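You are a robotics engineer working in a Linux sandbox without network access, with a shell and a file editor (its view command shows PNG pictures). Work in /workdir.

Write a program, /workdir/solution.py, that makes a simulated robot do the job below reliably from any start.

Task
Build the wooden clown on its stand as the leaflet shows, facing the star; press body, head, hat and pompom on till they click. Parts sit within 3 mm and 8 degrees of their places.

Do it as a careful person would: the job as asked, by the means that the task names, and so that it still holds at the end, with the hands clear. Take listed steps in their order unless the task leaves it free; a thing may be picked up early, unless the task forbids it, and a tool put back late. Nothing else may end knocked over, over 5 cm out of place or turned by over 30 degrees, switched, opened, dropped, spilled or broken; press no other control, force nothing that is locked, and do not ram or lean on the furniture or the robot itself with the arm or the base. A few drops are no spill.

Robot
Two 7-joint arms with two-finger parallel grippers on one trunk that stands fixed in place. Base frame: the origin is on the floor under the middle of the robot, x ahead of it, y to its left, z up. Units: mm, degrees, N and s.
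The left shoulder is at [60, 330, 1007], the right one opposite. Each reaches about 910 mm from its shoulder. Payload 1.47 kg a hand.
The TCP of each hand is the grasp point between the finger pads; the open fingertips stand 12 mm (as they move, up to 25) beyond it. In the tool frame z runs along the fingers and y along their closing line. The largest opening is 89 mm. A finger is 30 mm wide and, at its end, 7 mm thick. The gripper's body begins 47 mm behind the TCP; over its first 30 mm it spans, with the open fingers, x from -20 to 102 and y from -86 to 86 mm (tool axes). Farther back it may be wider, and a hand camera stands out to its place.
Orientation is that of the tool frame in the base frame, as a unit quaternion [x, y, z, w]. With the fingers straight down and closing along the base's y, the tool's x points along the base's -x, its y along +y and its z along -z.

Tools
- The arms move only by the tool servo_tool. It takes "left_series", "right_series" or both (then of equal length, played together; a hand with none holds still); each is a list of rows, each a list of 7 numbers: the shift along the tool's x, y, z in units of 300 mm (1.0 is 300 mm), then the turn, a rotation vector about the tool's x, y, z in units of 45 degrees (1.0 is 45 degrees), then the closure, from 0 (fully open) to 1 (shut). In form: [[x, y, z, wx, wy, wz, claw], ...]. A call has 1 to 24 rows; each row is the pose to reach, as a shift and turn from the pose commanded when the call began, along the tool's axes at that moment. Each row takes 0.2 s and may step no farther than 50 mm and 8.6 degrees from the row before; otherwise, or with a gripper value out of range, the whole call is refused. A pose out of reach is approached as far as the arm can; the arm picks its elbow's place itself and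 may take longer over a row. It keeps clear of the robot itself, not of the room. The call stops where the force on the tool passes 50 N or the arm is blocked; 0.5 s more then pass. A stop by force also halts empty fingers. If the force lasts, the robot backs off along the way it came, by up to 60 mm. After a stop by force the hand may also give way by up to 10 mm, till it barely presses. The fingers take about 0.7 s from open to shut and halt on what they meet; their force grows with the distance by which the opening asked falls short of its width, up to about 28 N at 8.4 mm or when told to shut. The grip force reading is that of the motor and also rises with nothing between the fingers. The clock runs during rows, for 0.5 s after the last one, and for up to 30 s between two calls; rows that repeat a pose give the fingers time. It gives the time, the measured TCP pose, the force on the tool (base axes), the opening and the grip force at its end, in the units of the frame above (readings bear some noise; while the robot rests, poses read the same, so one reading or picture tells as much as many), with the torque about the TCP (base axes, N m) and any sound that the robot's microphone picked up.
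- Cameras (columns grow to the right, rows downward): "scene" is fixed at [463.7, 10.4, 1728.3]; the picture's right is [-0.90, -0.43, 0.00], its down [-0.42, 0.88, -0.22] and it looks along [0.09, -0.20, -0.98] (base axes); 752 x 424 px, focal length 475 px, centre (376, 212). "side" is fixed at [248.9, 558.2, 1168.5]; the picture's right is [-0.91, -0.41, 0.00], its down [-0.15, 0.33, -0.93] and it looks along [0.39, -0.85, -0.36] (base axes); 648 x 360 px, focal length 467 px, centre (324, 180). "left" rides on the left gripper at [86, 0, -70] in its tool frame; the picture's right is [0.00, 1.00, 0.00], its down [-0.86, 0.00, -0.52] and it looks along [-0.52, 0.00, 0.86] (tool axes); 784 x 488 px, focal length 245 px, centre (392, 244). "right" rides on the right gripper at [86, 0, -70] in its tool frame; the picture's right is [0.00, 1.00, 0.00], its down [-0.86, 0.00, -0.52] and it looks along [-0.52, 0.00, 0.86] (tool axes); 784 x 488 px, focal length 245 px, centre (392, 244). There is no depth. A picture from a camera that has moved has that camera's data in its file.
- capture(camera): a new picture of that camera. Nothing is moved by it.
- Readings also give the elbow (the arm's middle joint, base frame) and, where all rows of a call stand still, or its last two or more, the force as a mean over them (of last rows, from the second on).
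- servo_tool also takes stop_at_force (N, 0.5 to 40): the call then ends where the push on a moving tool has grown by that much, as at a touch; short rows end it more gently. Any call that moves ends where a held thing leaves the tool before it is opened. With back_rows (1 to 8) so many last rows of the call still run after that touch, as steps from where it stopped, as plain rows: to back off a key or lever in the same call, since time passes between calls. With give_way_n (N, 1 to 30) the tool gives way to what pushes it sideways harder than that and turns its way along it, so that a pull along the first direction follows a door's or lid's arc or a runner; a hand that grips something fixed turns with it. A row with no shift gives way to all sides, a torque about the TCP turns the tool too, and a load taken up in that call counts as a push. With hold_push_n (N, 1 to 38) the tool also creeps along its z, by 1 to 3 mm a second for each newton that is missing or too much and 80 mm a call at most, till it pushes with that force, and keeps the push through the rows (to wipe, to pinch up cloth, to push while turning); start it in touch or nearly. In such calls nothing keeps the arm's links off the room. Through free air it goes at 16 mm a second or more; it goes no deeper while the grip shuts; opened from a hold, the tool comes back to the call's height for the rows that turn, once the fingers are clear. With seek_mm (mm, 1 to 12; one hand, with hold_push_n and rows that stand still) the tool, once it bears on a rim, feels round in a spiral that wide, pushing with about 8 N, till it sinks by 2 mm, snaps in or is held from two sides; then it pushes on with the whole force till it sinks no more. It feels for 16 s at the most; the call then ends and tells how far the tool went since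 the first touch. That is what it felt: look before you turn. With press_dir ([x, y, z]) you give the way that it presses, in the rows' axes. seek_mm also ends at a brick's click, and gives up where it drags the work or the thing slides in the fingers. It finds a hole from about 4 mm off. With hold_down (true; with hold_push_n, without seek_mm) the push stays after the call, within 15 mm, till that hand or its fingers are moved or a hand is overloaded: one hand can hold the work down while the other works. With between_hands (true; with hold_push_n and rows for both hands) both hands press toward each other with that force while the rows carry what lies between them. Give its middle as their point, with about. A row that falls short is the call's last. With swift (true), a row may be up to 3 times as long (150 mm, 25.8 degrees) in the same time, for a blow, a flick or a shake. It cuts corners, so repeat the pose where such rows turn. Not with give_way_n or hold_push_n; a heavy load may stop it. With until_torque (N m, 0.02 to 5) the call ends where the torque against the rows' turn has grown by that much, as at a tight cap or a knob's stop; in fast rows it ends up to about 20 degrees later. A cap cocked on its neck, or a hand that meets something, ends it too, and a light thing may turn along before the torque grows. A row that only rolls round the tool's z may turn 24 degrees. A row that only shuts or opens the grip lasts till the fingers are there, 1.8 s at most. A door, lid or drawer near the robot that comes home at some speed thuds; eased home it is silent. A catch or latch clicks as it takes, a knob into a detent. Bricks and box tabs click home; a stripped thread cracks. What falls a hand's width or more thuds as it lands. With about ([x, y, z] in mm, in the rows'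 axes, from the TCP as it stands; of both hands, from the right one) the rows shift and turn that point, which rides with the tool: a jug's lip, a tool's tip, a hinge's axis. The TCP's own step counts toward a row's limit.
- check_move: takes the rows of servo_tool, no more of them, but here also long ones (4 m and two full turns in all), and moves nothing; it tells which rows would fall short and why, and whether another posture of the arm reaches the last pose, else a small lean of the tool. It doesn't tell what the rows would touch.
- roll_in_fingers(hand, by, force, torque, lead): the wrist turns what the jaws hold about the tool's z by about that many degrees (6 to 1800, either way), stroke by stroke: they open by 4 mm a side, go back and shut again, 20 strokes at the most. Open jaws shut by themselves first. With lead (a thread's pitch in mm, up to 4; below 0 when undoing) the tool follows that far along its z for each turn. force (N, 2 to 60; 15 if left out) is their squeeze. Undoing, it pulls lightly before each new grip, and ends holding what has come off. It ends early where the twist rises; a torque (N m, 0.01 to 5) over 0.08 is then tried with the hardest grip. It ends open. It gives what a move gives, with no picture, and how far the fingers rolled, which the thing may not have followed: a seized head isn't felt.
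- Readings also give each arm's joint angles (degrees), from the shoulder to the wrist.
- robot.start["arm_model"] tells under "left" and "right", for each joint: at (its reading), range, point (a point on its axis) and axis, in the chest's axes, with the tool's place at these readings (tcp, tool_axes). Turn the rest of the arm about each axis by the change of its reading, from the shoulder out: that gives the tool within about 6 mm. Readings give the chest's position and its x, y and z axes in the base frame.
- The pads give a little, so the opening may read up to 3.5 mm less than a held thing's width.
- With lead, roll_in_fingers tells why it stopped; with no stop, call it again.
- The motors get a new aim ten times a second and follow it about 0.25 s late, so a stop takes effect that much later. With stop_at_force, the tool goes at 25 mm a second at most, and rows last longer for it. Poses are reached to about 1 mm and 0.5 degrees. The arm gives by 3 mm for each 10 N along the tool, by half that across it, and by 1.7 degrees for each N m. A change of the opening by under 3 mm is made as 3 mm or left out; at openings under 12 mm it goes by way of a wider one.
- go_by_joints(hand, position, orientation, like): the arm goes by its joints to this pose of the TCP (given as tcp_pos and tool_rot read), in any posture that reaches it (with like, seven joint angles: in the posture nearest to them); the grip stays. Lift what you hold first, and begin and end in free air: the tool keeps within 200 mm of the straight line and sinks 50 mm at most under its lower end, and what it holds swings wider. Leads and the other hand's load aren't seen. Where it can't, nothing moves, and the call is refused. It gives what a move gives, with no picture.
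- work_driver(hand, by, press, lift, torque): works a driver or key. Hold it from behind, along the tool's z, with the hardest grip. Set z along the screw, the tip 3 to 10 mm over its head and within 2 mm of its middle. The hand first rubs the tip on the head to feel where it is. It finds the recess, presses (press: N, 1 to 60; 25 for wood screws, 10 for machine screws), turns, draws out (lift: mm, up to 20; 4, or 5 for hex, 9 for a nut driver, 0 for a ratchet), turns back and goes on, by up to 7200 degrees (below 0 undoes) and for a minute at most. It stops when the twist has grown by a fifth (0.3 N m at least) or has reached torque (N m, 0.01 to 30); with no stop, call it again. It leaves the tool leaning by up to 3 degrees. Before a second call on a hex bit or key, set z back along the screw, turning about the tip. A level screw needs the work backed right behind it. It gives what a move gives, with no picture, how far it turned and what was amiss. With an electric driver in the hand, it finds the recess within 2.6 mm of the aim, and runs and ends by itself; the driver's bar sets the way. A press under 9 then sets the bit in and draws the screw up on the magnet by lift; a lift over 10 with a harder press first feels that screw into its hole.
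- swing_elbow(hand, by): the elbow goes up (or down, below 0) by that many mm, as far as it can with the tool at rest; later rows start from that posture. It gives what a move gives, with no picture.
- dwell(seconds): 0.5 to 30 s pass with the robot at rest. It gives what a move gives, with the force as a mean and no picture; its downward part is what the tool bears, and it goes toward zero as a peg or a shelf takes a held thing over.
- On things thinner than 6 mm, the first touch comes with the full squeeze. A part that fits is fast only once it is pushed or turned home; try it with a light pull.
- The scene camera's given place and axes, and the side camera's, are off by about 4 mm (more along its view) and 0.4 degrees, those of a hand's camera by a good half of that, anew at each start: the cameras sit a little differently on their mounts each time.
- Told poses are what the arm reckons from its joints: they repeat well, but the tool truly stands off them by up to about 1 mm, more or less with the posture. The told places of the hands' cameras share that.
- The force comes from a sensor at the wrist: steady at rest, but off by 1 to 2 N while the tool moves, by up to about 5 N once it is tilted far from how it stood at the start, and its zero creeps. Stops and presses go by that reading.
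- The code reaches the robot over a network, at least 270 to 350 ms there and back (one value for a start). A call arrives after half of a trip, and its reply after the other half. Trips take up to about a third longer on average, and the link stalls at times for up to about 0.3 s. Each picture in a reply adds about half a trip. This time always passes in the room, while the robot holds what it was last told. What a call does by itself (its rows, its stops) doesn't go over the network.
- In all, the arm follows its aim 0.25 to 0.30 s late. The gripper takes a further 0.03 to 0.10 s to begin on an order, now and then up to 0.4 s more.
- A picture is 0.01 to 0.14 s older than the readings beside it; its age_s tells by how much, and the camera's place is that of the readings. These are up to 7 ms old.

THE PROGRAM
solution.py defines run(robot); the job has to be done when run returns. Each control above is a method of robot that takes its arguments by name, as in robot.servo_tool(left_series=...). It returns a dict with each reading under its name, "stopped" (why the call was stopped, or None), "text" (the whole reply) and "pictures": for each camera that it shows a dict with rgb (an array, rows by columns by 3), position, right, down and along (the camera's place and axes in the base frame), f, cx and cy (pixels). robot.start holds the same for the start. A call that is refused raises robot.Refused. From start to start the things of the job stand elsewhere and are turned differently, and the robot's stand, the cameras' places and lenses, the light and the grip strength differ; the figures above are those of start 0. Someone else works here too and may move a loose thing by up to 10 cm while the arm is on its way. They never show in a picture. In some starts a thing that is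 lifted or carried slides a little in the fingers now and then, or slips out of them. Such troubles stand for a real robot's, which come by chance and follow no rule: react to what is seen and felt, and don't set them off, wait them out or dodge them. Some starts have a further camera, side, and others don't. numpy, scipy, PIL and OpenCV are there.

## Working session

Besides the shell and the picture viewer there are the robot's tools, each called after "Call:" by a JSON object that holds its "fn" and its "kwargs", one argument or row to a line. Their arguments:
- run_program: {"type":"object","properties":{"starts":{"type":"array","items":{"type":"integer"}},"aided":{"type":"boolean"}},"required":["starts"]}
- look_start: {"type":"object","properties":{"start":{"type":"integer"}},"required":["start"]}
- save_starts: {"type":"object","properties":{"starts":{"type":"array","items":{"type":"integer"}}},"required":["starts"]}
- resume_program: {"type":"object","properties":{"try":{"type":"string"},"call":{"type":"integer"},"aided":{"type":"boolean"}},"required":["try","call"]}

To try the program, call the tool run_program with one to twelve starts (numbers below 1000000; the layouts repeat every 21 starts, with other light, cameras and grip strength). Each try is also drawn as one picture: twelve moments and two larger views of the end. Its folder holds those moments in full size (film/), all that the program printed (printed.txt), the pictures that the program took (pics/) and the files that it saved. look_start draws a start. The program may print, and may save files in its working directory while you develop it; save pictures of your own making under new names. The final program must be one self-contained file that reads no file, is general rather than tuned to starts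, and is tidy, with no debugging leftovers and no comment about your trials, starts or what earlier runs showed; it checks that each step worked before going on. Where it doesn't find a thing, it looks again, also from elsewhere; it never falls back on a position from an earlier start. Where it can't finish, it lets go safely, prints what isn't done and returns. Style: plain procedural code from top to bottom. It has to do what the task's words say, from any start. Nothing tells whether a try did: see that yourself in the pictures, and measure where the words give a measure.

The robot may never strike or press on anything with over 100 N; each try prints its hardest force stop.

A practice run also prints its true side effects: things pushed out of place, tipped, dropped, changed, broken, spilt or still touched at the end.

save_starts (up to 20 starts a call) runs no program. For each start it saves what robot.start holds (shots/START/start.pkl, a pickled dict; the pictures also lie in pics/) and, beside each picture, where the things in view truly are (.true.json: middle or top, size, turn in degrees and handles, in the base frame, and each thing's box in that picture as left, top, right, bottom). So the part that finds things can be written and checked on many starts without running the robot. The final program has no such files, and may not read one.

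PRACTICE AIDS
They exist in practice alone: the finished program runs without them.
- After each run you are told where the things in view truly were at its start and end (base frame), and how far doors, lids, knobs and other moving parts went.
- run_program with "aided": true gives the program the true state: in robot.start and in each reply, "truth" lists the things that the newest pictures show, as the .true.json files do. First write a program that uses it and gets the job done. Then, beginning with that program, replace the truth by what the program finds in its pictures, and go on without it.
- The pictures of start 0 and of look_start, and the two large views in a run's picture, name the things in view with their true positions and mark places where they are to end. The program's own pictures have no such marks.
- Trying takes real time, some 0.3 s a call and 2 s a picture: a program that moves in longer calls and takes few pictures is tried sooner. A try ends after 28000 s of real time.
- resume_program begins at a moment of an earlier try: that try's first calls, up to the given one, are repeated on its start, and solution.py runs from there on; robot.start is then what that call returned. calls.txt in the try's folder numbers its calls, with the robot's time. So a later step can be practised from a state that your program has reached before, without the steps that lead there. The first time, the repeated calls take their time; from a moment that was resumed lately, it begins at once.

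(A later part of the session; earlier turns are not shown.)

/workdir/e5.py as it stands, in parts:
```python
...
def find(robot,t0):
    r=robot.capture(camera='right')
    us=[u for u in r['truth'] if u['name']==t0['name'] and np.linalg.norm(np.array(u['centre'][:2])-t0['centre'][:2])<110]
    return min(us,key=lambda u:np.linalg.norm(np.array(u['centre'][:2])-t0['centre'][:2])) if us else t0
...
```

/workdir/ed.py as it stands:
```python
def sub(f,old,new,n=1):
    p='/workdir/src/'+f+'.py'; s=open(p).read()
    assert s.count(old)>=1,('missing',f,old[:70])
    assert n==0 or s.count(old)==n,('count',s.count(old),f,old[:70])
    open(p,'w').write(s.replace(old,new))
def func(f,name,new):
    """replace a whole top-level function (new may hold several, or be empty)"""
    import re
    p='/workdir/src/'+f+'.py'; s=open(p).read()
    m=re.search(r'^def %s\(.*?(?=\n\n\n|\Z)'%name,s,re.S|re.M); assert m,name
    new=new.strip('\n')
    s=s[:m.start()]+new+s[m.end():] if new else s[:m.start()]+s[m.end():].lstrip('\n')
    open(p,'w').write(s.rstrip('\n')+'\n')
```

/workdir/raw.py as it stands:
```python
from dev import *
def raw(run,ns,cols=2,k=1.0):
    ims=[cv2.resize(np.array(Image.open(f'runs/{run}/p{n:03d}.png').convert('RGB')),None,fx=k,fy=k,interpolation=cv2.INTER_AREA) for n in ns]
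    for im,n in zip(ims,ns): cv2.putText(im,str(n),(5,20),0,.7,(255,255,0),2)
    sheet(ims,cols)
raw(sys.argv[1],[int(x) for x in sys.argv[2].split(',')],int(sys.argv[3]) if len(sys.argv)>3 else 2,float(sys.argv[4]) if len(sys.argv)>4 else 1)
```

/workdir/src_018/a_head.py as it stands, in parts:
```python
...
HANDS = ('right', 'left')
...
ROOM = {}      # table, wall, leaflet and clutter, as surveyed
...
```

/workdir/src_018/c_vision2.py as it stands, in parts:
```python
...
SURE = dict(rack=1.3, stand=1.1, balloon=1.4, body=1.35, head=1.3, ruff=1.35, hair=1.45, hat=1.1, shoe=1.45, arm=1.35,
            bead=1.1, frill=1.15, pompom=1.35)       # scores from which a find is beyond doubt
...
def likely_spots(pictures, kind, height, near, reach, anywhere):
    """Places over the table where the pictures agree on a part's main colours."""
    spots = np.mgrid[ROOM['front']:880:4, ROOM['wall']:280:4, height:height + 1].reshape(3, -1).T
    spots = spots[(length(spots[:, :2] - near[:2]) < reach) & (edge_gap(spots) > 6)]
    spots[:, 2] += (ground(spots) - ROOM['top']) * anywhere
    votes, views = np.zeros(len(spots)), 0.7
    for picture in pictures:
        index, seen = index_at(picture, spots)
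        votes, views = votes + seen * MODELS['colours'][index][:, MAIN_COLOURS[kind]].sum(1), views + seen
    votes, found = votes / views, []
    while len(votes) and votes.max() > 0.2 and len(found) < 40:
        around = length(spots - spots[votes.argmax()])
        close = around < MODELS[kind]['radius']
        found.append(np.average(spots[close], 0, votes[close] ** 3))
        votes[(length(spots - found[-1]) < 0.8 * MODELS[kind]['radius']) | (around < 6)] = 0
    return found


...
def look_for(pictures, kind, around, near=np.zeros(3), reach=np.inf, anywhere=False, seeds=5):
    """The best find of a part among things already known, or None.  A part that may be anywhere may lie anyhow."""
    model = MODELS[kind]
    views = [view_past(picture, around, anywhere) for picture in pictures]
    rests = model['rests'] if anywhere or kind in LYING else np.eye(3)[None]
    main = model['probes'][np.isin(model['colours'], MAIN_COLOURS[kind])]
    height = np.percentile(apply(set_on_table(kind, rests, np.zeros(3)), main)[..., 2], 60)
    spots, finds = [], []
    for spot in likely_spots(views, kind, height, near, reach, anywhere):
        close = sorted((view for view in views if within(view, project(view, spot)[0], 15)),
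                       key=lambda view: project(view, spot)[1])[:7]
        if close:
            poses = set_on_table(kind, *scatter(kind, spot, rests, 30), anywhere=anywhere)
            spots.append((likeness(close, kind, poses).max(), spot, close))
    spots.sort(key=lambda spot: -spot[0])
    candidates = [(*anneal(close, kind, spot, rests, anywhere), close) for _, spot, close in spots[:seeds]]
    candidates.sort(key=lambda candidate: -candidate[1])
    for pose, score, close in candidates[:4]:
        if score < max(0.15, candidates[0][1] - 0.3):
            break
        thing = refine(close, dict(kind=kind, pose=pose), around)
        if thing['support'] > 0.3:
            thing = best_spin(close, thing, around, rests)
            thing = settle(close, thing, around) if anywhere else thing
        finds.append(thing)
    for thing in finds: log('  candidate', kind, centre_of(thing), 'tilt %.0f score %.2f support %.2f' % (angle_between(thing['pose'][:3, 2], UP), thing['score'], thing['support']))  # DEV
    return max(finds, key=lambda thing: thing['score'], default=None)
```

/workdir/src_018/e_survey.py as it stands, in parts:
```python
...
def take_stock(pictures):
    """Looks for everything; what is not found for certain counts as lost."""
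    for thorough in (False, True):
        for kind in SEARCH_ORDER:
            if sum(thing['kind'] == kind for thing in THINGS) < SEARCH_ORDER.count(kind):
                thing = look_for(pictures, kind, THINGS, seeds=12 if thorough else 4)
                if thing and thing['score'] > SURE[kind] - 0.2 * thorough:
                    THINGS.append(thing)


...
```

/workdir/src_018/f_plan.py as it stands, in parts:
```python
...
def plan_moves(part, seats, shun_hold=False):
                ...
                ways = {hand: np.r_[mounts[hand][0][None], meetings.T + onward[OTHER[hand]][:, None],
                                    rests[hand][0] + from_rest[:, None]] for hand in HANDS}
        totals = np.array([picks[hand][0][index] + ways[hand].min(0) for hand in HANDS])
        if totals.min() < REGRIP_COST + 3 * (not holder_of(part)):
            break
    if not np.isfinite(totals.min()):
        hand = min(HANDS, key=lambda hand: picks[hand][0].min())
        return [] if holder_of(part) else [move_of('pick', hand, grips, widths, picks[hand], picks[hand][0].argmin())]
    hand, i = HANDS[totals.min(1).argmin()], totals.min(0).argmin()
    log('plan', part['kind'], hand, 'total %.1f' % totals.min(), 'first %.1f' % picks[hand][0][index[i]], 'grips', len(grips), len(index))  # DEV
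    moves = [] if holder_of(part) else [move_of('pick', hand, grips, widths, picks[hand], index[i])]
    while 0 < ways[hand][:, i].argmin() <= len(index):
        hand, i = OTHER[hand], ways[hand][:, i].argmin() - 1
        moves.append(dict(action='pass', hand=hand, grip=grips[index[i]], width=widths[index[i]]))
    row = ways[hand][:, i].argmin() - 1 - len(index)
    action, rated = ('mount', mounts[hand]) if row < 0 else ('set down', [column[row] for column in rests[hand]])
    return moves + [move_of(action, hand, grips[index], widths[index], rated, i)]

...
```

```bash
cd /workdir && ls runs | tr '\n' ' '; echo; ls rooms | wc -l; for r in runs/01[3-8]*; do echo -n "$r: "; grep -h "\] room" $r/log.txt | sed -E 's/.*found//' | cut -c1-220; done
```

```text
002_start0 003_start0 004_start12 005_start12 006_start12 007_start13 007_start2 008_start10 008_start11 008_start14 008_start7 008_start8 009_start0 009_start7 010_start12 011_start12 012_start12 013_start0 013_start12 014_start0 014_start12 014_start3 014_start4 014_start5 014_start7 015_start0 015_start1 015_start10 015_start12 015_start2 015_start3 015_start4 015_start5 015_start6 015_start7 015_start8 015_start9 016_start1 016_start10 016_start11 016_start12 016_start13 016_start20 016_start3 016_start4 016_start7 016_start8 017_start10 017_start11 017_start14 017_start15 017_start16 017_start17 017_start18 017_start19 017_start20 017_start5 018_start24 018_start28 018_start31 018_start34 018_start35 018_start37 018_start39 018_start41 
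22
runs/013_start0:  16 rack 1.93 stand 1.46 balloon 1.96 body 1.66 head 1.71 ruff 1.60 hair 1.92 hat 1.19 shoe 1.76 shoe 1.74 arm 1.68 arm 1.60 bead 1.30 bead 1.19 frill 1.39 frill 1.46 pompom 0.00
runs/013_start12:  17 rack 1.99 stand 1.52 balloon 1.96 body 1.62 head 1.38 ruff 1.70 hair 1.94 hat 1.37 shoe 1.83 shoe 1.74 arm 1.76 arm 1.74 bead 1.24 bead 1.14 frill 1.35 frill 1.18 pompom 1.79
runs/014_start0:  16 rack 1.95 stand 1.46 balloon 1.93 body 1.64 head 1.72 ruff 1.63 hair 1.92 hat 1.20 shoe 1.79 shoe 1.74 arm 1.64 arm 1.58 bead 1.29 bead 1.16 frill 1.43 frill 1.36 pompom 0.00
runs/014_start12:  17 rack 1.99 stand 1.53 balloon 1.93 body 1.64 head 1.60 ruff 1.72 hair 1.96 hat 1.35 shoe 1.81 shoe 1.77 arm 1.76 arm 1.74 bead 1.28 bead 1.22 frill 1.37 frill 1.25 pompom 1.76
runs/014_start3:  17 rack 1.96 stand 1.49 balloon 1.90 body 1.70 head 1.72 ruff 1.62 hair 1.95 hat 1.12 shoe 1.76 shoe 1.75 arm 1.65 arm 1.56 bead 1.29 bead 1.26 frill 1.30 frill 1.33 pompom 1.74
runs/014_start4:  17 rack 1.93 stand 1.49 balloon 1.85 body 1.70 head 1.68 ruff 1.58 hair 1.93 hat 1.21 shoe 1.77 shoe 1.67 arm 1.66 arm 1.59 bead 1.14 bead 1.14 frill 1.30 frill 1.29 pompom 1.69
runs/014_start5:  17 rack 1.98 stand 1.51 balloon 1.91 body 1.69 head 1.77 ruff 1.69 hair 1.96 hat 1.34 shoe 1.79 shoe 1.76 arm 1.71 arm 1.58 bead 1.34 bead 1.28 frill 1.42 frill 1.39 pompom 1.59
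runs/014_start7:  17 rack 1.99 stand 1.44 balloon 1.86 body 1.62 head 1.71 ruff 1.67 hair 1.89 hat 1.27 shoe 1.74 shoe 1.66 arm 1.68 arm 1.63 bead 1.25 bead 1.25 frill 1.37 frill 1.35 pompom 1.68
runs/015_start0:  17 stand 1.45 balloon 1.70 body 1.64 head 1.66 ruff 1.61 hair 1.90 shoe 1.79 shoe 1.73 arm 1.65 arm 1.59 bead 1.30 frill 1.44 frill 1.39 pompom 1.76 rack 2.03 hat 1.25 bead 1.17
runs/015_start1:  17 rack 1.95 stand 1.52 balloon 1.91 body 1.64 head 1.34 ruff 1.53 hair 1.92 hat 1.24 shoe 1.80 shoe 1.79 arm 1.70 arm 1.60 bead 1.30 bead 1.14 frill 1.29 frill 1.32 pompom 1.76
runs/015_start10:  17 rack 1.83 stand 1.51 balloon 1.88 body 1.59 head 1.34 ruff 1.61 hair 1.93 hat 1.14 shoe 1.78 shoe 1.76 arm 1.70 arm 1.66 bead 1.27 bead 1.18 frill 1.38 frill 1.35 pompom 1.72
runs/015_start12:  17 stand 1.51 balloon 1.69 body 1.63 head 1.40 ruff 1.72 hair 1.95 hat 1.37 shoe 1.81 shoe 1.76 arm 1.75 arm 1.74 bead 1.28 frill 1.35 frill 1.26 pompom 1.76 rack 2.05 bead 1.20
runs/015_start2:  17 rack 1.97 stand 1.54 balloon 1.89 body 1.67 head 1.59 ruff 1.66 hair 1.95 shoe 1.71 shoe 1.70 arm 1.69 arm 1.65 bead 1.31 bead 1.22 frill 1.35 frill 1.36 pompom 1.74 hat 1.03
runs/015_start3:  17 rack 1.94 stand 1.52 balloon 1.89 body 1.67 head 1.68 ruff 1.61 hair 1.93 hat 1.14 shoe 1.77 shoe 1.76 arm 1.61 arm 1.54 bead 1.31 bead 1.25 frill 1.37 frill 1.39 pompom 1.79
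runs/015_start4:  17 rack 1.94 stand 1.50 balloon 1.82 body 1.70 head 1.58 ruff 1.55 hair 1.93 hat 1.17 shoe 1.77 shoe 1.64 arm 1.64 arm 1.58 bead 1.14 bead 1.12 frill 1.30 frill 1.27 pompom 1.72
runs/015_start5:  17 rack 1.99 stand 1.48 balloon 1.90 body 1.66 head 1.69 ruff 1.69 hair 1.96 hat 1.36 shoe 1.79 shoe 1.77 arm 1.69 arm 1.57 bead 1.31 bead 1.26 frill 1.45 frill 1.44 pompom 1.59
runs/015_start6:  17 rack 1.99 stand 1.50 balloon 1.85 body 1.66 head 1.63 ruff 1.70 hair 1.89 shoe 1.78 shoe 1.78 arm 1.60 arm 1.61 bead 1.37 bead 1.19 frill 1.39 frill 1.32 pompom 1.75 hat 1.08
runs/015_start7:  17 rack 1.98 stand 1.43 balloon 1.87 body 1.62 head 1.63 ruff 1.67 hair 1.87 hat 1.27 shoe 1.75 shoe 1.68 arm 1.66 arm 1.64 bead 1.28 bead 1.23 frill 1.35 frill 1.40 pompom 1.72
runs/015_start8:  17 rack 2.00 stand 1.53 balloon 1.89 body 1.72 head 1.63 ruff 1.69 hair 1.88 hat 1.30 shoe 1.75 shoe 1.69 arm 1.77 arm 1.70 bead 1.40 bead 1.35 frill 1.35 frill 1.31 pompom 1.47
runs/015_start9:  17 rack 1.99 stand 1.51 balloon 1.88 body 1.66 head 1.57 ruff 1.66 hair 1.95 hat 1.37 shoe 1.70 shoe 1.69 arm 1.71 arm 1.55 bead 1.33 bead 1.20 frill 1.23 frill 1.26 pompom 1.74
runs/016_start1:  17 rack 1.92 stand 1.47 balloon 1.91 body 1.60 head 1.31 ruff 1.60 hair 1.93 hat 1.24 shoe 1.80 shoe 1.79 arm 1.70 arm 1.60 bead 1.29 bead 1.11 frill 1.33 frill 1.21 pompom 1.75
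runs/016_start10:  17 rack 1.79 stand 1.50 balloon 1.85 body 1.58 head 1.34 ruff 1.60 hair 1.89 hat 1.11 shoe 1.79 shoe 1.76 arm 1.70 arm 1.69 bead 1.29 bead 1.18 frill 1.39 frill 1.36 pompom 1.68
runs/016_start11:  17 rack 1.91 stand 1.46 balloon 1.85 body 1.66 head 1.38 ruff 1.73 hair 1.90 hat 1.33 shoe 1.79 shoe 1.76 arm 1.67 arm 1.61 bead 1.32 bead 1.18 frill 1.33 frill 1.17 pompom 1.79
runs/016_start12:  17 rack 1.94 stand 1.52 balloon 1.93 body 1.63 head 1.40 ruff 1.71 hair 1.94 hat 1.37 shoe 1.82 shoe 1.76 arm 1.76 arm 1.71 bead 1.29 bead 1.19 frill 1.36 frill 1.21 pompom 1.75
runs/016_start13:  17 rack 1.77 stand 1.43 balloon 1.90 body 1.74 head 1.62 ruff 1.62 hair 1.95 hat 1.26 shoe 1.80 shoe 1.75 arm 1.61 arm 1.41 bead 1.40 bead 1.31 frill 1.36 frill 1.35 pompom 1.72
runs/016_start20:  17 rack 1.88 stand 1.48 balloon 1.88 body 1.61 head 1.64 ruff 1.56 hair 1.93 hat 1.18 shoe 1.76 shoe 1.71 arm 1.68 arm 1.58 bead 1.30 bead 1.26 frill 1.39 frill 1.41 pompom 1.78
runs/016_start3:  17 rack 1.89 stand 1.51 balloon 1.89 body 1.70 head 1.68 ruff 1.61 hair 1.94 hat 1.10 shoe 1.76 shoe 1.75 arm 1.66 arm 1.55 bead 1.29 bead 1.26 frill 1.37 frill 1.34 pompom 1.74
runs/016_start4:  17 rack 1.89 stand 1.48 balloon 1.85 body 1.68 head 1.59 ruff 1.59 hair 1.93 hat 1.22 shoe 1.75 shoe 1.66 arm 1.64 arm 1.58 bead 1.16 bead 1.11 frill 1.37 frill 1.26 pompom 1.75
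runs/016_start7:  17 rack 1.87 stand 1.44 balloon 1.84 body 1.62 head 1.64 ruff 1.65 hair 1.89 hat 1.27 shoe 1.73 shoe 1.67 arm 1.66 arm 1.60 bead 1.25 bead 1.24 frill 1.40 frill 1.37 pompom 1.70
runs/016_start8:  17 rack 1.92 stand 1.51 balloon 1.92 body 1.72 head 1.65 ruff 1.69 hair 1.87 hat 1.29 shoe 1.76 shoe 1.69 arm 1.78 arm 1.73 bead 1.38 bead 1.34 frill 1.34 frill 1.27 pompom 1.53
runs/017_start10:  17 rack 1.80 stand 1.50 balloon 1.88 body 1.59 head 1.33 ruff 1.62 hair 1.92 hat 1.16 shoe 1.77 shoe 1.76 arm 1.71 arm 1.66 bead 1.28 bead 1.27 frill 1.34 frill 1.33 pompom 1.68
runs/017_start11:  17 rack 1.91 stand 1.47 balloon 1.86 body 1.65 head 1.61 ruff 1.72 hair 1.93 hat 1.32 shoe 1.77 shoe 1.79 arm 1.66 arm 1.59 bead 1.25 bead 1.14 frill 1.36 frill 1.19 pompom 1.81
runs/017_start14:  17 rack 1.82 stand 1.41 balloon 1.83 body 1.60 head 1.50 ruff 1.71 hair 1.93 hat 1.24 shoe 1.74 shoe 1.72 arm 1.59 arm 1.53 bead 1.20 bead 1.21 frill 1.25 frill 1.17 pompom 1.64
runs/017_start15:  17 rack 1.88 stand 1.54 balloon 1.91 body 1.59 head 1.61 ruff 1.64 hair 1.94 hat 1.18 shoe 1.79 shoe 1.73 arm 1.65 arm 1.56 bead 1.35 bead 1.11 frill 1.25 frill 1.25 pompom 1.65
runs/017_start16:  16 rack 1.89 stand 1.46 balloon 1.90 body 1.60 head 1.65 ruff 1.61 hair 1.93 hat 1.39 shoe 1.79 shoe 1.76 arm 1.71 arm 1.66 bead 1.29 bead 1.21 frill 1.21 pompom 1.68 frill 0.00
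runs/017_start17:  17 rack 1.91 stand 1.53 balloon 1.91 body 1.62 head 1.63 ruff 1.62 hair 1.91 hat 1.23 shoe 1.74 shoe 1.76 arm 1.73 arm 1.57 bead 1.38 bead 1.30 frill 1.39 frill 1.36 pompom 1.76
runs/017_start18:  17 rack 1.90 stand 1.49 balloon 1.88 body 1.65 head 1.52 ruff 1.62 hair 1.86 hat 1.28 shoe 1.79 shoe 1.72 arm 1.69 arm 1.64 bead 1.35 bead 1.30 frill 1.29 frill 1.28 pompom 1.64
runs/017_start19:  17 rack 1.90 stand 1.47 balloon 1.91 body 1.61 head 1.65 ruff 1.49 hair 1.97 hat 1.19 shoe 1.77 shoe 1.75 arm 1.65 arm 1.60 bead 1.28 bead 1.20 frill 1.21 frill 1.19 pompom 1.65
runs/017_start20:  17 rack 1.88 stand 1.48 balloon 1.90 body 1.62 head 1.63 ruff 1.57 hair 1.93 hat 1.16 shoe 1.76 shoe 1.71 arm 1.65 arm 1.58 bead 1.30 bead 1.27 frill 1.43 frill 1.35 pompom 1.74
runs/017_start5:  17 rack 1.91 stand 1.51 balloon 1.92 body 1.67 head 1.69 ruff 1.71 hair 1.96 hat 1.35 shoe 1.78 shoe 1.77 arm 1.71 arm 1.57 bead 1.34 bead 1.29 frill 1.43 frill 1.41 pompom 1.58
runs/018_start24:  17 rack 1.92 stand 1.49 balloon 1.88 body 1.66 head 1.60 ruff 1.59 hair 1.91 shoe 1.76 shoe 1.70 arm 1.69 arm 1.56 bead 1.31 bead 1.28 frill 1.27 frill 1.16 pompom 1.65 hat 1.08
runs/018_start28:  17 rack 1.91 stand 1.53 balloon 1.90 body 1.68 head 1.63 ruff 1.66 hair 1.89 hat 1.36 shoe 1.79 shoe 1.69 arm 1.70 arm 1.69 bead 1.33 bead 1.34 frill 1.31 frill 1.27 pompom 1.68
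runs/018_start31:  17 rack 1.75 stand 1.50 balloon 1.84 body 1.59 head 1.32 ruff 1.59 hair 1.91 shoe 1.75 shoe 1.69 arm 1.65 arm 1.60 bead 1.21 bead 1.19 frill 1.32 frill 1.32 pompom 1.68 hat 0.98
runs/018_start34:  17 stand 1.41 balloon 1.70 body 1.70 head 1.68 ruff 1.63 hair 1.91 hat 1.30 shoe 1.80 shoe 1.75 arm 1.63 arm 1.58 bead 1.36 bead 1.34 frill 1.33 frill 1.31 pompom 1.71 rack 1.88
runs/018_start35:  15 rack 1.79 stand 1.50 balloon 1.87 body 1.63 head 1.41 ruff 1.56 hair 1.92 hat 1.17 shoe 1.74 shoe 1.70 arm 1.60 bead 1.25 bead 1.24 pompom 1.68 arm 1.61 frill 0.00 frill 0.00
runs/018_start37:  17 rack 1.88 stand 1.47 balloon 1.89 body 1.62 head 1.61 ruff 1.63 hair 1.92 hat 1.32 shoe 1.77 shoe 1.73 arm 1.72 arm 1.66 bead 1.24 bead 1.21 frill 1.37 frill 1.27 pompom 1.75
runs/018_start39:  17 rack 1.87 stand 1.50 balloon 1.89 body 1.71 head 1.65 ruff 1.60 hair 1.94 hat 1.19 shoe 1.76 shoe 1.74 arm 1.68 arm 1.60 bead 1.37 bead 1.28 frill 1.36 frill 1.25 pompom 1.68
runs/018_start41:  17 rack 1.86 stand 1.47 balloon 1.85 body 1.65 head 1.60 ruff 1.56 hair 1.91 hat 1.17 shoe 1.74 shoe 1.69 arm 1.64 arm 1.59 bead 1.23 bead 1.19 frill 1.41 frill 1.35 pompom 1.75
```

```bash
cd /workdir && cat src/d_arms.py
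```

```text
# ---------------------------------------------------------------- arms

JOINT_LOW = np.array([-165, -105, -165, 30, -165, -75, -168.0])
JOINT_HIGH = np.array([165, 108, 165, 170, 165, 140, 168.0])
LINK_RADII = np.array([65, 65, 68, 62, 62, 58, 52, 46, 42, 48, 56, 54, 56, 48, 46.0])
RAISES = ((40, 0, 0), (90, 0, 0), (0, 0, 60), (40, 50, 0), (150, 30, 0), (90, 90, 0), (30, 0, 130))   # up, in, back
EMPTY = 1.5            # fingers that shut further than this hold nothing


class Setback(Exception):
    """A step did not work as planned and has to be planned anew."""


class NoWay(Setback):
    """An arm was not moved, as no free way was found for it."""


def take_readings(reply):
    for hand in HANDS:
        ARMS[hand].update(
            pose=frame(reply[hand + '_tcp_pos'], Rotation.from_quat(reply[hand + '_tool_rot']).as_matrix()),
            joints=np.array(reply[hand + '_joint angles']), opening=reply[hand + '_width'],
            force=np.array(reply[hand + '_force']))
    LINK['time'] = reply['time']  # DEV
    heard = reply.get('text', '').partition('heard:')[2].partition('\n')[0]
    if heard: log('HEARD', heard)  # DEV
    LINK['clicks'] = LINK.get('clicks', 0) + ('snap' in heard or 'click' in heard)
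    return reply


def load_arms(start):
    chest = np.array(start['chest position'])
    for hand in HANDS:
        model = start['arm_model'][hand]
        axes = unit(np.array(model['axis'], float))
        tool = Rotation.from_matrix(np.array(model['tool_axes']).T).as_matrix()
        ARMS[hand] = dict(zero=np.array(model['at']), axes=axes, pivots=np.array(model['point']) + chest,
                          skews=np.array([np.cross(np.eye(3), axis) for axis in axes]),
                          tool=frame(np.array(model['tcp']) + chest, tool),
                          claw=0.0, mount=np.eye(4), load=None, trail=[], barred=[])
    take_readings(start)


def forward(hand, joints):
    """Tool poses for rows of joint angles, with a point on each joint's axis and that axis."""
    arm = ARMS[hand]
    angles = np.radians(np.atleast_2d(joints) - arm['zero'])[..., None, None]
    rotation, shift = np.tile(np.eye(3), (len(angles), 1, 1)), 0
    pivots, axes = [], []
    for i, skew in enumerate(arm['skews']):
        pivots.append(rotation @ arm['pivots'][i] + shift)
        axes.append(rotation @ arm['axes'][i])
        rotation = rotation @ (np.eye(3) + np.sin(angles[:, i]) * skew + (1 - np.cos(angles[:, i])) * (skew @ skew))
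        shift = pivots[-1] - rotation @ arm['pivots'][i]
    return frame(shift, rotation) @ arm['tool'], np.stack(pivots, 1), np.stack(axes, 1)


def inverse(hand, poses, seed=None, rounds=30):
    """Joint angles for tool poses, and which are reached.  The elbow is kept upright and off the wall."""
    poses = poses.reshape(-1, 4, 4)
    joints = np.tile([0.0, 30, 0, 80, 0, 45, 0], (len(poses), 1))
    if seed is None:
        side = 1 if hand == 'right' else -1
        joints[:, 0] = side * heading(poses[:, :3, 3] - 200 * poses[:, :3, 2] - ARMS[hand]['pivots'][0])
        rest = np.swapaxes(forward(hand, joints)[0][:, :3, :3], 1, 2) @ poses[:, :3, :3]
        roll = np.arctan2(rest[:, 1, 0] - rest[:, 0, 1], rest[:, 0, 0] + rest[:, 1, 1])
        joints[:, 6] = np.clip(side * np.degrees(roll), -165, 165)
    else:
        joints[:] = seed
    for step in range(rounds):
        now, pivots, axes = forward(hand, joints)
        error = np.c_[(poses[:, :3, 3] - now[:, :3, 3]) / 250,
                      np.radians(to_vector(poses[:, :3, :3] @ np.swapaxes(now[:, :3, :3], 1, 2)))]
        columns = np.concatenate([np.cross(axes, now[:, None, :3, 3] - pivots) / 250, axes], 2)
        jacobian = np.swapaxes(columns, 1, 2)
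        early = step < rounds - 6
        pull = -np.radians(joints) * [0, 0, 0.3, 0, 0.09, 0, 0] * (early and seed is None)
        if early and hand == 'right':
            forearm = pivots[:, 3] + 40 * axes[:, 4] - 72 * axes[:, 3]
            inward = np.cross(axes[:, :3], forearm[:, None] - pivots[:, :3])[..., 1]
            pull[:, :3] += inward * np.maximum(0, ROOM['wall'] + 135 - forearm[:, 1:2]) / 50000
        damped = jacobian @ columns + np.eye(6) * (0.01 if early else 1e-4)
        change = columns @ np.linalg.solve(damped, error[..., None] - jacobian @ pull[..., None])
        change = np.degrees(change[..., 0] + pull)
        change *= np.minimum(1, 20 / (np.abs(change).max(1, keepdims=True) + 1e-9))
        joints = np.clip(joints + change, JOINT_LOW, JOINT_HIGH)
    now = forward(hand, joints)[0]
    return joints, (length(poses[:, :3, 3] - now[:, :3, 3]) < 1) & (np.abs(poses - now)[:, :3, :3].max((1, 2)) < 0.006)


def strain(joints):
    """Grows from nothing as postures near a joint's limit, a straight arm or a wrist bent far back."""
    slack = np.minimum(joints - JOINT_LOW, JOINT_HIGH - joints)
    return (np.maximum(0, 1 - slack / 20) ** 2).sum(-1) + (np.maximum(0, -35 - joints[..., 5]) / 20) ** 2


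def link_balls(hand, joints):
    """Tool poses, and the centres of balls (with LINK_RADII) that cover the arm."""
    poses, pivots, axes = forward(hand, joints)
    side = 1 if hand == 'left' else -1
    shoulder, elbow, wrist = pivots[:, 1], pivots[:, 3], pivots[:, 4]
    upper, fore, elbow_out, wrist_out = (side * axes[:, i] * sign for i, sign in ((2, -1), (4, -1), (3, 1), (5, 1)))
    flange, knuckle = (poses[:, :3, 3] - back * poses[:, :3, 2] for back in (150, 250))
    return poses, np.stack([
        shoulder + 130 * upper, shoulder + 215 * upper, elbow - 20 * elbow_out, elbow + 72 * elbow_out,
        wrist - 310 * fore + 55 * elbow_out, wrist - 245 * fore + 20 * elbow_out, wrist - 180 * fore,
        wrist - 120 * fore + 55 * wrist_out, wrist - 60 * fore + 80 * wrist_out, wrist + 70 * wrist_out,
        wrist - 15 * wrist_out, (wrist + knuckle) / 2, knuckle, (knuckle + flange) / 2, flange], 1)


def edge_gap(points, lean=0.0):
    """How far points are from the side wall and from the foot of the leaflets, or from their leaning face."""
    ahead = np.interp(points[..., 1], *ROOM['leaflet']) - points[..., 0]
    return np.minimum(points[..., 1] - ROOM['wall'], 0.96 * ahead + lean * (points[..., 2] - ROOM['top']))


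def room_gap(points):
    """How far points are from the table top, the side wall and the leaflets."""
    return np.minimum(points[..., 2] - ROOM['top'], edge_gap(points, 0.28))


def trunk_gap(points):
    """How far points are from the robot's trunk, which lies between, behind and below the shoulders."""
    mirrored = np.stack([points[..., 0], np.abs(points[..., 1]), points[..., 2]], -1)
    return length(np.maximum(mirrored - ARMS['left']['pivots'][1], 0)) - 75


def hand_points(opening):
    opening = round(opening)
    if ('skin', opening) not in MODELS:
        pieces = hand_pieces(opening)
        MODELS['skin', opening] = np.concatenate([surface(pieces[:6], 4)[0], surface(pieces[6:], 9)[0]]
                                                 + [piece['corners'] for piece in pieces])
    return MODELS['skin', opening]


def hand_gap(poses, opening, points, most=60.0, webbed=False):
    """How far a hand at each of these poses stays from some points, up to most.

    A webbed hand also fills the space through which its fingers shut.
    """
    gaps, pieces = np.full(len(poses), float(most)), hand_pieces(opening)
    pieces = pieces[:10:2] + pieces[10:]
    if webbed:
        pieces.append(block((DARK,), (-15, 15, 0, 1 + opening / 2, -47), (-15, 15, 0, 1 + opening / 2, fingertip(18))))
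    if not len(poses):
        return gaps
    spots = poses[:, :3, 3]
    points = points[((points > spots.min(0) - 180 - most) & (points < spots.max(0) + 180 + most)).all(1)]
    for start in range(0, len(poses) if len(points) else 0, 64):
        back = invert(poses[start:start + 64]).astype(np.float32)
        x, y, z = np.swapaxes(back[:, :3, :3] @ points.T.astype(np.float32) + back[:, :3, 3:], 0, 1)
        y = np.abs(y)
        near = (z < 26 + most) & (z > -160 - most) & (y < opening / 2 + 48 + most) & (np.abs(x - 30) < 88 + most)
        near &= (z < -45 + most) | ((np.abs(x) < 19 + most) & (y < opening / 2 + 42 + most))
        owner = start + np.nonzero(near)[0]
        np.minimum.at(gaps, owner, distance_to(pieces, np.c_[x[near], y[near], z[near]]))
    return gaps


def points_of(things, spacing=None):
    points = np.concatenate([apply(thing['pose'], MODELS[thing['kind']]['points']) for thing in things]
                            + [np.zeros((0, 3))])
    return points if spacing is None else points[thin_out(points, spacing)]


def known_things(*but):
    return [thing for thing in THINGS if not thing.get('lost') and all(thing is not other for other in but)]


def standing_things():
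    return [thing for thing in known_things() if all(thing is not ARMS[hand]['load'] for hand in HANDS)]


def arm_gaps(hand, joints, obstacles, other_joints=None):
    """How far an arm's links, short of the hand, stay from the room, the trunk, some points and the other arm."""
    poses, balls = link_balls(hand, joints)
    gaps = np.minimum((room_gap(balls) - LINK_RADII).min(1), (trunk_gap(balls) - LINK_RADII)[:, 2:].min(1))
    high = obstacles[obstacles[:, 2] > balls[..., 2].min() - 120]
    if len(high):
        nearest = KDTree(high[thin_out(high, 12)]).query(balls[:, 6:], distance_upper_bound=130)[0]
        gaps = np.minimum(gaps, (nearest - LINK_RADII[6:]).min(1))
    if other_joints is not None:
        other_poses, others = link_balls(OTHER[hand], other_joints)
        apart = length(balls[:, :, None] - others[:, None]) - LINK_RADII[:, None] - LINK_RADII
        gaps = np.minimum(gaps, apart.min((1, 2)))
        for tools, links in ((poses, others), (other_poses, balls)):
            for back, radius in ((0, 35), (70, 60)):
                apart = length(backed(tools, back)[:, None, :3, 3] - links) - LINK_RADII - radius
                gaps = np.minimum(gaps, apart[:, :-2].min(1))
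    return gaps


def free_gaps(hand, joints, obstacles, other_joints=None):
    """How far an arm, its hand and its load stay from everything, the other arm included."""
    arm, other = ARMS[hand], ARMS[OTHER[hand]]
    other_joints = other['joints'] if other_joints is None else other_joints
    other_pose, other_balls = link_balls(OTHER[hand], other_joints)
    beside = [obstacles, apply(other_pose[0], hand_points(other['opening']))]
    if other['load'] is not None:
        beside.append(apply(other_pose[0] @ other['grip'], MODELS[other['load']['kind']]['points'][::4]))
    beside = np.concatenate(beside)
    poses = forward(hand, joints)[0]
    corners = np.concatenate([piece['corners'] for piece in hand_pieces(arm['opening'])])
    gaps = np.minimum(arm_gaps(hand, joints, beside, other_joints), hand_gap(poses, arm['opening'], beside, 40, True))
    if arm['load'] is not None:
        model = MODELS[arm['load']['kind']]
        corners = np.concatenate([corners, apply(arm['grip'], model['hull'][thin_out(model['hull'], 8)])])
        for i, local in enumerate(apply(invert(poses @ arm['grip']), beside)):
            near = local[length(local - model['middle']) < model['radius'] + 30]
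            gaps[i] = (distance_to(model['core'], near) - 3).min(initial=gaps[i])
    corners = apply(poses, corners)
    gaps = np.minimum(gaps, (length(corners[:, :, None] - other_balls[0]) - LINK_RADII).min((1, 2)))
    return np.minimum(gaps, room_gap(corners).min(1))


def all_obstacles():
    return np.concatenate([points_of(standing_things(), 6), ROOM['clutter']])


def leg_is_free(hand, start, end, obstacles):
    """Whether the straight way between two postures keeps clear, with the hand ahead and a load over the table."""
    arm = ARMS[hand]
    way = np.linspace(start, end, int(np.abs(end - start).max() / 3) + 3)
    ahead = forward(hand, way)[0][:, 0, 3]
    if ahead.min() < min(320 if arm['load'] is None else ROOM['front'] + 30, ahead[0], ahead[-1]) - 15:
        return False
    if any(np.abs(way - barred).max(1).min() < min(8, np.abs(start - barred).max()) for barred in arm['barred'][-4:]):
        return False
    ends = free_gaps(hand, way[[0, -1]], obstacles)
    needed = np.min([np.minimum(20, ends[i] - 2 + 0.4 * np.abs(way - way[i]).max(1)) for i in (0, -1)], 0)
    coarse = np.arange(len(way)) % 4 == 2
    return all((free_gaps(hand, way[some], obstacles) >= needed[some]).all() for some in (coarse, ~coarse) if some.any())


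def way_out(hand, joints):
    """The end of a short, straight way that takes a hand from a tight spot to where it may safely swing about."""
    obstacles, steps = all_obstacles(), np.arange(8, 73, 8)
    gap = free_gaps(hand, joints[None], obstacles)[0]
    if gap > 17:
        return joints
    pose = forward(hand, joints)[0][0]
    back, inward = -pose[:3, 2], unit((ARMS[hand]['pivots'][0] - pose[:3, 3]) * [1, 1, 0])
    ways = unit(np.r_[[back, UP, back + UP, inward, inward + UP], back + RNG.normal(0, 0.5, (7, 3))])
    postures, reached = inverse(hand, shifted(pose, ways[:, None] * steps[:, None]), joints, 9)
    gaps = np.where(reached, free_gaps(hand, postures, obstacles), -np.inf).reshape(len(ways), -1)
    worth = np.minimum(gaps, 22) - steps / 16 - np.arange(len(ways))[:, None] / 6
    worth[np.minimum.accumulate(gaps, 1) < min(gap - 1, 8)] = -np.inf
    return postures[worth.argmax()] if worth.max() > gap else joints


def get_clear(hand):
    arm = ARMS[hand]
    posture = way_out(hand, arm['joints'])
    if posture is not arm['joints']:
        glide(hand, forward(hand, posture)[0], 12)


def waypoints(hand, ends, obstacles, count):
    """Free postures for a way between two ends: raised from them, passed lately, and at random towards parking."""
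    arm = ARMS[hand]
    poses = forward(hand, ends)[0]
    back = unit(arm['pivots'][0] - poses[:, :3, 3]) * [1, 1, 0]
    raised = [shifted(backed(poses, retreat), rise * UP + draw * back) for rise, draw, retreat in RAISES]
    raised, reached = inverse(hand, np.array(raised), np.tile(ends, (len(RAISES), 1)), 14)
    enough = np.tile(np.minimum(20, free_gaps(hand, ends, obstacles)), len(RAISES))
    raised = raised[reached & (free_gaps(hand, raised, obstacles) >= enough)]
    strays = ends[0] + RNG.random((count, 1)) * (ends[1] - ends[0])
    strays += RNG.random((count, 1)) * (arm['parked'] - strays) * [1, 1, 1, 1, 0.5, 0.5, 0]
    strays += RNG.normal(0, 1, (count, 7)) * [10, 10, 8, 10, 20, 20, 20]
    others = np.clip([*arm['trail'][-8:], arm['parked'], *strays], JOINT_LOW + 3, JOINT_HIGH - 3)
    others = others[(forward(hand, others)[0][:, 0, 3] > 330) & (free_gaps(hand, others, obstacles) > 25)]
    return np.concatenate([raised, others])


def route(hand, goal, patience):
    """Postures that lead the arm freely to a goal: the shortest way by waypoints, whose legs are checked as needed."""
    ends, obstacles = np.array([ARMS[hand]['joints'], goal]), all_obstacles()
    if leg_is_free(hand, *ends, obstacles):
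        return [goal]
    nodes = np.concatenate([ends, waypoints(hand, ends, obstacles, min(patience, 200))])
    costs = length((nodes[:, None] - nodes) * [1, 1, 0.7, 1, 0.4, 0.5, 0.3])
    costs += costs ** 2 / 150 + 15
    risks = 30 * strain(nodes) + 20 * (np.abs(nodes[:, 5] + 13) < 9)      # a straight wrist may flip
    if ARMS[hand]['load'] is not None:       # a load is best carried low, and not over the table's far side
        spots = forward(hand, nodes)[0][:, :3, 3]
        risks += np.maximum(0, spots[:, 2] - ROOM['top'] - 100) / 10 + np.maximum(0, spots[:, 0] - 690) / 3
    costs += risks + risks[:, None]
    costs[0, 1] = costs[1, 0] = np.inf
    proven = np.zeros(costs.shape, bool)
    for _ in range(patience):
        onward = dijkstra(costs, indices=1, return_predecessors=True)[1]
        if onward[0] < 0:
            break
        way = [0]
        while way[-1] != 1:
            way.append(onward[way[-1]])
        for a, b in sorted(zip(way, way[1:]), key=lambda leg: min(leg)):
            proven[a, b] = proven[b, a] = proven[a, b] or leg_is_free(hand, nodes[a], nodes[b], obstacles)
            if not proven[a, b]:
                costs[[a, b]] += 6 * ~proven[[a, b]]
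                costs[a, b] = np.inf
                costs = np.maximum(costs, costs.T)
                break
        else:
            log('route', hand, 'by', way, 'of', len(nodes), 'tries', _)  # DEV
            return list(nodes[way[1:]])
    raise NoWay('no free way for the %s arm' % hand)


def hop_size(hand, start, end, most):
    """The share of a leg that go_by_joints can take at once, with the tool near its straight line."""
    hops = np.ceil(np.abs(end - start).max() / most + 1e-6)
    while hops < 10:
        spots = forward(hand, np.linspace(start, start + (end - start) / hops, 12))[0][:, :3, 3]
        if (length(spots - np.linspace(spots[0], spots[-1], 12)).max() < 110
                and spots[:, 2].min() > spots[[0, -1], 2].min() - 25):
            break
        hops += 1
    return 1 / hops


def travel(hand, goal, patience=400):
    """Takes an arm to a posture through free air: by its joints, but straight out of and into tight spots."""
    arm, most, end = ARMS[hand], 100.0, goal
    if np.abs(arm['joints'] - end).max() < 5:
        return glide(hand, forward(hand, end)[0], 12)
    get_clear(hand)
    goal = way_out(hand, end)
    way = route(hand, goal, patience)
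    arm['trail'] += [arm['joints'], *way[:-1]]
    for _ in range(60):
        share = hop_size(hand, arm['joints'], way[0], most)
        hop = share * (way[0] - arm['joints'])
        posture = arm['joints'] + hop
        pose = forward(hand, posture)[0][0]
        try:
            reply = take_readings(LINK['robot'].go_by_joints(
                hand=hand, position=pose[:3, 3].tolist(), like=posture.tolist(),
                orientation=Rotation.from_matrix(pose[:3, :3]).as_quat().tolist()))
            most = min(100.0, 1.3 * most)
        except LINK['robot'].Refused as refusal:
            log('refused', hand, arm['joints'], posture, 'other', ARMS[OTHER[hand]]['joints'], refusal)  # DEV
            if np.abs(hop).max() > 15:
                most = 0.6 * np.abs(hop).max()
                continue
            reply = glide(hand, [pose], stop_at_force=10)
        log('hop', hand, pose[:3, 3], 'q', posture.round(), 'dq', (arm['joints'] - posture).round(), reply['stopped'])  # DEV
        carry_loads(reply)
        if reply['stopped'] or length(arm['pose'][:3, 3] - pose[:3, 3]) > 15:
            log('STOPPED', remarks(reply), arm['pose'][:3, 3], pose[:3, 3])  # DEV
            arm['barred'].append(posture)
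            raise Setback('the %s arm was stopped on its way' % hand)
        if np.abs(arm['joints'] - posture).max() > 40:
            way = route(hand, goal, patience)
        elif share == 1:
            way = way[1:]
            if not way and goal is not end:
                return glide(hand, forward(hand, end)[0], 12)
            if not way:
                return carry_loads(take_readings(LINK['robot'].dwell(seconds=0.5)))
    raise Setback('the %s arm does not arrive' % hand)


def carry_loads(reply):
    """Moves what the hands hold along with them, and notices when it is gone."""
    if 'left the tool' in (reply['stopped'] or ''):
        take_readings(LINK['robot'].dwell(seconds=2))
    for hand in HANDS:
        arm = ARMS[hand]
        part = arm['load']
        if part is not None:
            part['pose'] = arm['pose'] @ arm['grip']
            if arm['opening'] < EMPTY:
                arm['load'] = None
                part.update(lost='seat' not in part, fallen=True, looked=False)
                raise Setback('the %s slipped out of the %s hand' % (part['kind'], hand))


def glide(hand, goals, stride=25.0, rest=0, **options):
    """Moves the tool along straight lines through some poses, by at most stride mm a row."""
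    arm = ARMS[hand]
    here, way = arm['pose'], []
    for goal in goals:
        shift, swing = goal[:3, 3] - here[:3, 3], to_vector(goal[:3, :3] @ here[:3, :3].T)
        count = int(max(1, np.ceil(length(shift) / stride), np.ceil(length(swing) / 5)))
        shares = np.arange(1, count + 1)[:, None] / count
        way += list(frame(here[:3, 3] + shares * shift, from_vector(shares * swing) @ here[:3, :3]))
        here = goal
    way += [here] * rest
    here = arm['pose']
    while way:
        steps = invert(here) @ np.array(way[:24])
        rows = np.c_[steps[:, :3, 3] / 300, to_vector(steps[:, :3, :3]) / 45, np.full(len(steps), arm['claw'])]
        reply = take_readings(LINK['robot'].servo_tool(**{hand + '_series': rows.tolist()}, **options))
        here, way = way[:24][-1], way[24:]
        log('glide', hand, arm['pose'][:3, 3], 'err', arm['pose'][:3, 3] - here[:3, 3], 'F', arm['force'], 'w', arm['opening'], (reply['stopped'] or '')[:90])  # DEV
        carry_loads(reply)
        if reply['stopped']:
            break
    return reply


def set_opening(hand, opening):
    """Moves the fingers and waits for them; an opening of nothing grips with full force."""
    ARMS[hand]['claw'] = float(np.clip(1 - opening / FULL_OPENING, 0, 1))
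    return glide(hand, [ARMS[hand]['pose']], rest=2)


def snapshot(hand):
    """A picture from a hand's camera, with the places of both hands in it."""
    arm = ARMS[hand]
    shot = LINK['robot'].capture(camera=hand)
    picture = picture_from(shot['pictures'][hand])
    arm['pose'] = picture['told'] @ invert(CAMERA_MOUNT)
    carry_loads(shot)
    picture.update(hand=hand, pose=picture['told'] @ arm['mount'],
                   hands=[(hand_pieces(ARMS[h]['opening'])[:10 if h == hand else None], ARMS[h]['pose']) for h in HANDS])
    if 'table' in arm:
        develop(picture, arm['table'])
    keep(picture, shot)  # DEV
    return picture


def picture_from(shot):
    axes = Rotation.from_matrix(np.array([shot['right'], shot['down'], shot['along']]).T).as_matrix()
    pose = frame(shot['position'], axes)
    return dict(raw=shot['rgb'], told=pose, pose=pose, f=shot['f'], centre=np.array([shot['cx'], shot['cy']], float),
                hand=None, hands=[])
```

```bash
cd /workdir && cat > e1.py <<'EOF'
from ed import *
sub('f_plan', """    hand, i = HANDS[totals.min(1).argmin()], totals.min(0).argmin()
""", """    side, i = np.unravel_index(totals.argmin(), totals.shape)
    hand = HANDS[side]
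""")
sub('c_vision2', """    for pose, score, close in candidates[:4]:
        if score < max(0.15, candidates[0][1] - 0.3):
            break
""", """    for rank, (pose, score, close) in enumerate(candidates):
        sure = any(find['score'] > SURE[kind] for find in finds)
        if score < 0.15 or sure and (rank > 3 or score < candidates[0][1] - 0.3):
            break
""")
sub('c_vision2', """    spots = np.mgrid[ROOM['front']:880:4, ROOM['wall']:280:4, height:height + 1].reshape(3, -1).T
""", """    spots = np.mgrid[ROOM['front'] + (8 if anywhere else 20):880:4, ROOM['wall']:280:4, height:height + 1].reshape(3, -1).T
""")
sub('e_survey', "seeds=12 if thorough else 4", "seeds=16 if thorough else 4")
EOF
./py e1.py; grep -n "head" runs/018_start31/log.txt | grep -E "inspected|candidate|spin|settle|hold|watch" | cut -c1-220 | head -30; grep -n -B12 "inspected head" runs/018_start31/log.txt | grep -E "picture|watch" | cut -c1-200
```

```text
81:[102|13]   spin head by -48 votes -0.01 against -0.26
82:[102|13]   candidate head [ 523.4 -321.1  763.4] tilt 59 score 1.32 support 0.70
83:[102|13]   candidate head [ 523.8 -319.8  763.7] tilt 54 score 1.28 support 0.63
84:[102|13]   candidate head [ 484.  -446.6  763.1] tilt 123 score 0.60 support 0.20
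1178:[1264|193]   spin head by 150 votes 0.42 against -0.87
1179:[1264|193]   candidate head [ 523.6 -320.6  764.2] tilt 34 score 1.11 support 0.52
1180:[1264|193]   spin head by -78 votes 0.91 against -0.25
1181:[1264|193] inspected head score 1.11 <err [-13.8  -3.3  13.8] tilt 34/116 yaw 160>
1202:[1286|194] hold head 1 support 0.30 of 140 score 0.58 shift [-0.5 -0.  -0.1] turn [-0.1  0.1  0. ] <err [-13.7  -3.3  13.8] tilt 34/116 yaw 159>   marked 0.00
1227:[1316|197]   spin head by 42 votes 0.35 against -0.11
1229:[1316|197] hold head 3 support 0.18 of 253 score 0.29 shift [-0.5  0.1 -0.1] turn [ 0.3 -0.   0.1] <err [-3.4 -3.8 19.7] tilt 1/149 yaw 171>   marked 0.25
1254:[1359|202]   spin head by -6 votes 1.53 against 0.95
1255:[1359|202]   spin head by -6 votes 1.55 against 0.93
1256:[1359|202]   spin head by -108 votes 1.51 against -0.23
1257:[1359|202]   spin head by -6 votes 1.55 against 0.92
1258:[1359|202]   candidate head [ 523.2 -123.7  761.4] tilt 0 score 1.66 support 0.94
1259:[1359|202]   candidate head [ 523.2 -123.7  761.3] tilt 0 score 1.66 support 0.94
1260:[1359|202]   candidate head [ 484.8 -295.8  763.1] tilt 50 score 0.49 support 0.16
1261:[1359|204]   spin head by -6 votes 1.53 against 0.95
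1262:[1359|204]   spin head by -6 votes 1.53 against 0.93
1263:[1359|204]   settle head tilt 0 support 0.94 score 1.66 -> ['1 0.94 1.66']
1264:[1359|204]   spin head by -120 votes 0.64 against -0.15
1265:[1359|205]   spin head by -12 votes 1.52 against 0.51
1266:[1359|205]   settle head tilt 0 support 0.94 score 1.68 -> ['1 0.94 1.66']
1267:[1359|205]   candidate head [ 523.2 -123.7  761.2] tilt 0 score 1.66 support 0.94
1268:[1359|205]   candidate head [ 523.2 -123.7  761.2] tilt 0 score 1.66 support 0.94
1283:[1382|207]   spin head by -12 votes 1.20 against -0.06
1284:[1382|207]   settle head tilt 0 support 0.92 score 1.67 -> ['1 0.92 1.64']
1285:[1382|207]   candidate head [ 523.2 -123.8  761.2] tilt 0 score 1.64 support 0.92
1286:[1382|207]   spin head by -12 votes 1.19 against -0.03
1170-[1255|192] watch right no. 0 cost 6.6 range 105 slope 55 azimuth 52
1171-[1255|192] picture p171 right ruff mount
1176-[1264|193] watch right no. 0 cost 9.2 range 105 slope 32 azimuth -127
1177-[1264|193] picture p172 right ruff mount
1278-[1377|206] watch right no. 0 cost 6.1 range 105 slope 53 azimuth 87
1279-[1377|206] picture p183 right head mount
1281-[1382|206] watch right no. 0 cost 4.7 range 105 slope 25 azimuth -164
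1282-[1382|206] picture p184 right head mount
```

```bash
cd /workdir && sed -n 1166,1182p runs/018_start31/log.txt | cut -c1-220; ./py raw.py 018_start31 171,172 2 1.0
```

```text
[1248|192] picture p170 right ruff mount
[1248|192] route right by [0, np.int32(11), np.int32(1)] of 24 tries 3
[1251|192] hop right [ 581.6 -224.4 1104. ] q [  5. -18.   4. 133.  72.  23. -90.] dq [ 1.  0. -1. -0. -1. -0.  1.] None
[1254|192] hop right [ 524.6 -292.4  829.4] q [  2.   5.  -3. 145. 123.  29.  -8.] dq [ 0.  0. -0.  0.  0.  0. -0.] None
[1255|192] watch right no. 0 cost 6.6 range 105 slope 55 azimuth 52
[1255|192] picture p171 right ruff mount
[1255|193] route right by [0, np.int32(32), np.int32(8), np.int32(1)] of 34 tries 7
[1259|193] hop right [474.8 -34.3 968.6] q [ 15.   6.   1. 121.  62.  67. -51.] dq [-4. -0.  5.  0. -0. -1.  0.] None
[1261|193] hop right [ 480.1 -373.   859.8] q [ 18.  28. -18. 100.  -8.  88. -90.] dq [-2. -0.  2.  0. -1.  0.  1.] None
[1262|193] hop right [ 526.3 -377.8  819.8] q [ 10.  40. -10.  88.  -9.  89. -89.] dq [ 1.  0. -1. -0.  1. -0. -0.] None
[1264|193] watch right no. 0 cost 9.2 range 105 slope 32 azimuth -127
[1264|193] picture p172 right ruff mount
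[1264|193]   spin head by 150 votes 0.42 against -0.87
[1264|193]   candidate head [ 523.6 -320.6  764.2] tilt 34 score 1.11 support 0.52
[1264|193]   spin head by -78 votes 0.91 against -0.25
[1264|193] inspected head score 1.11 <err [-13.8  -3.3  13.8] tilt 34/116 yaw 160>
[1264|194] plan head right total 3.0 first 2.5 grips 1586 112
```

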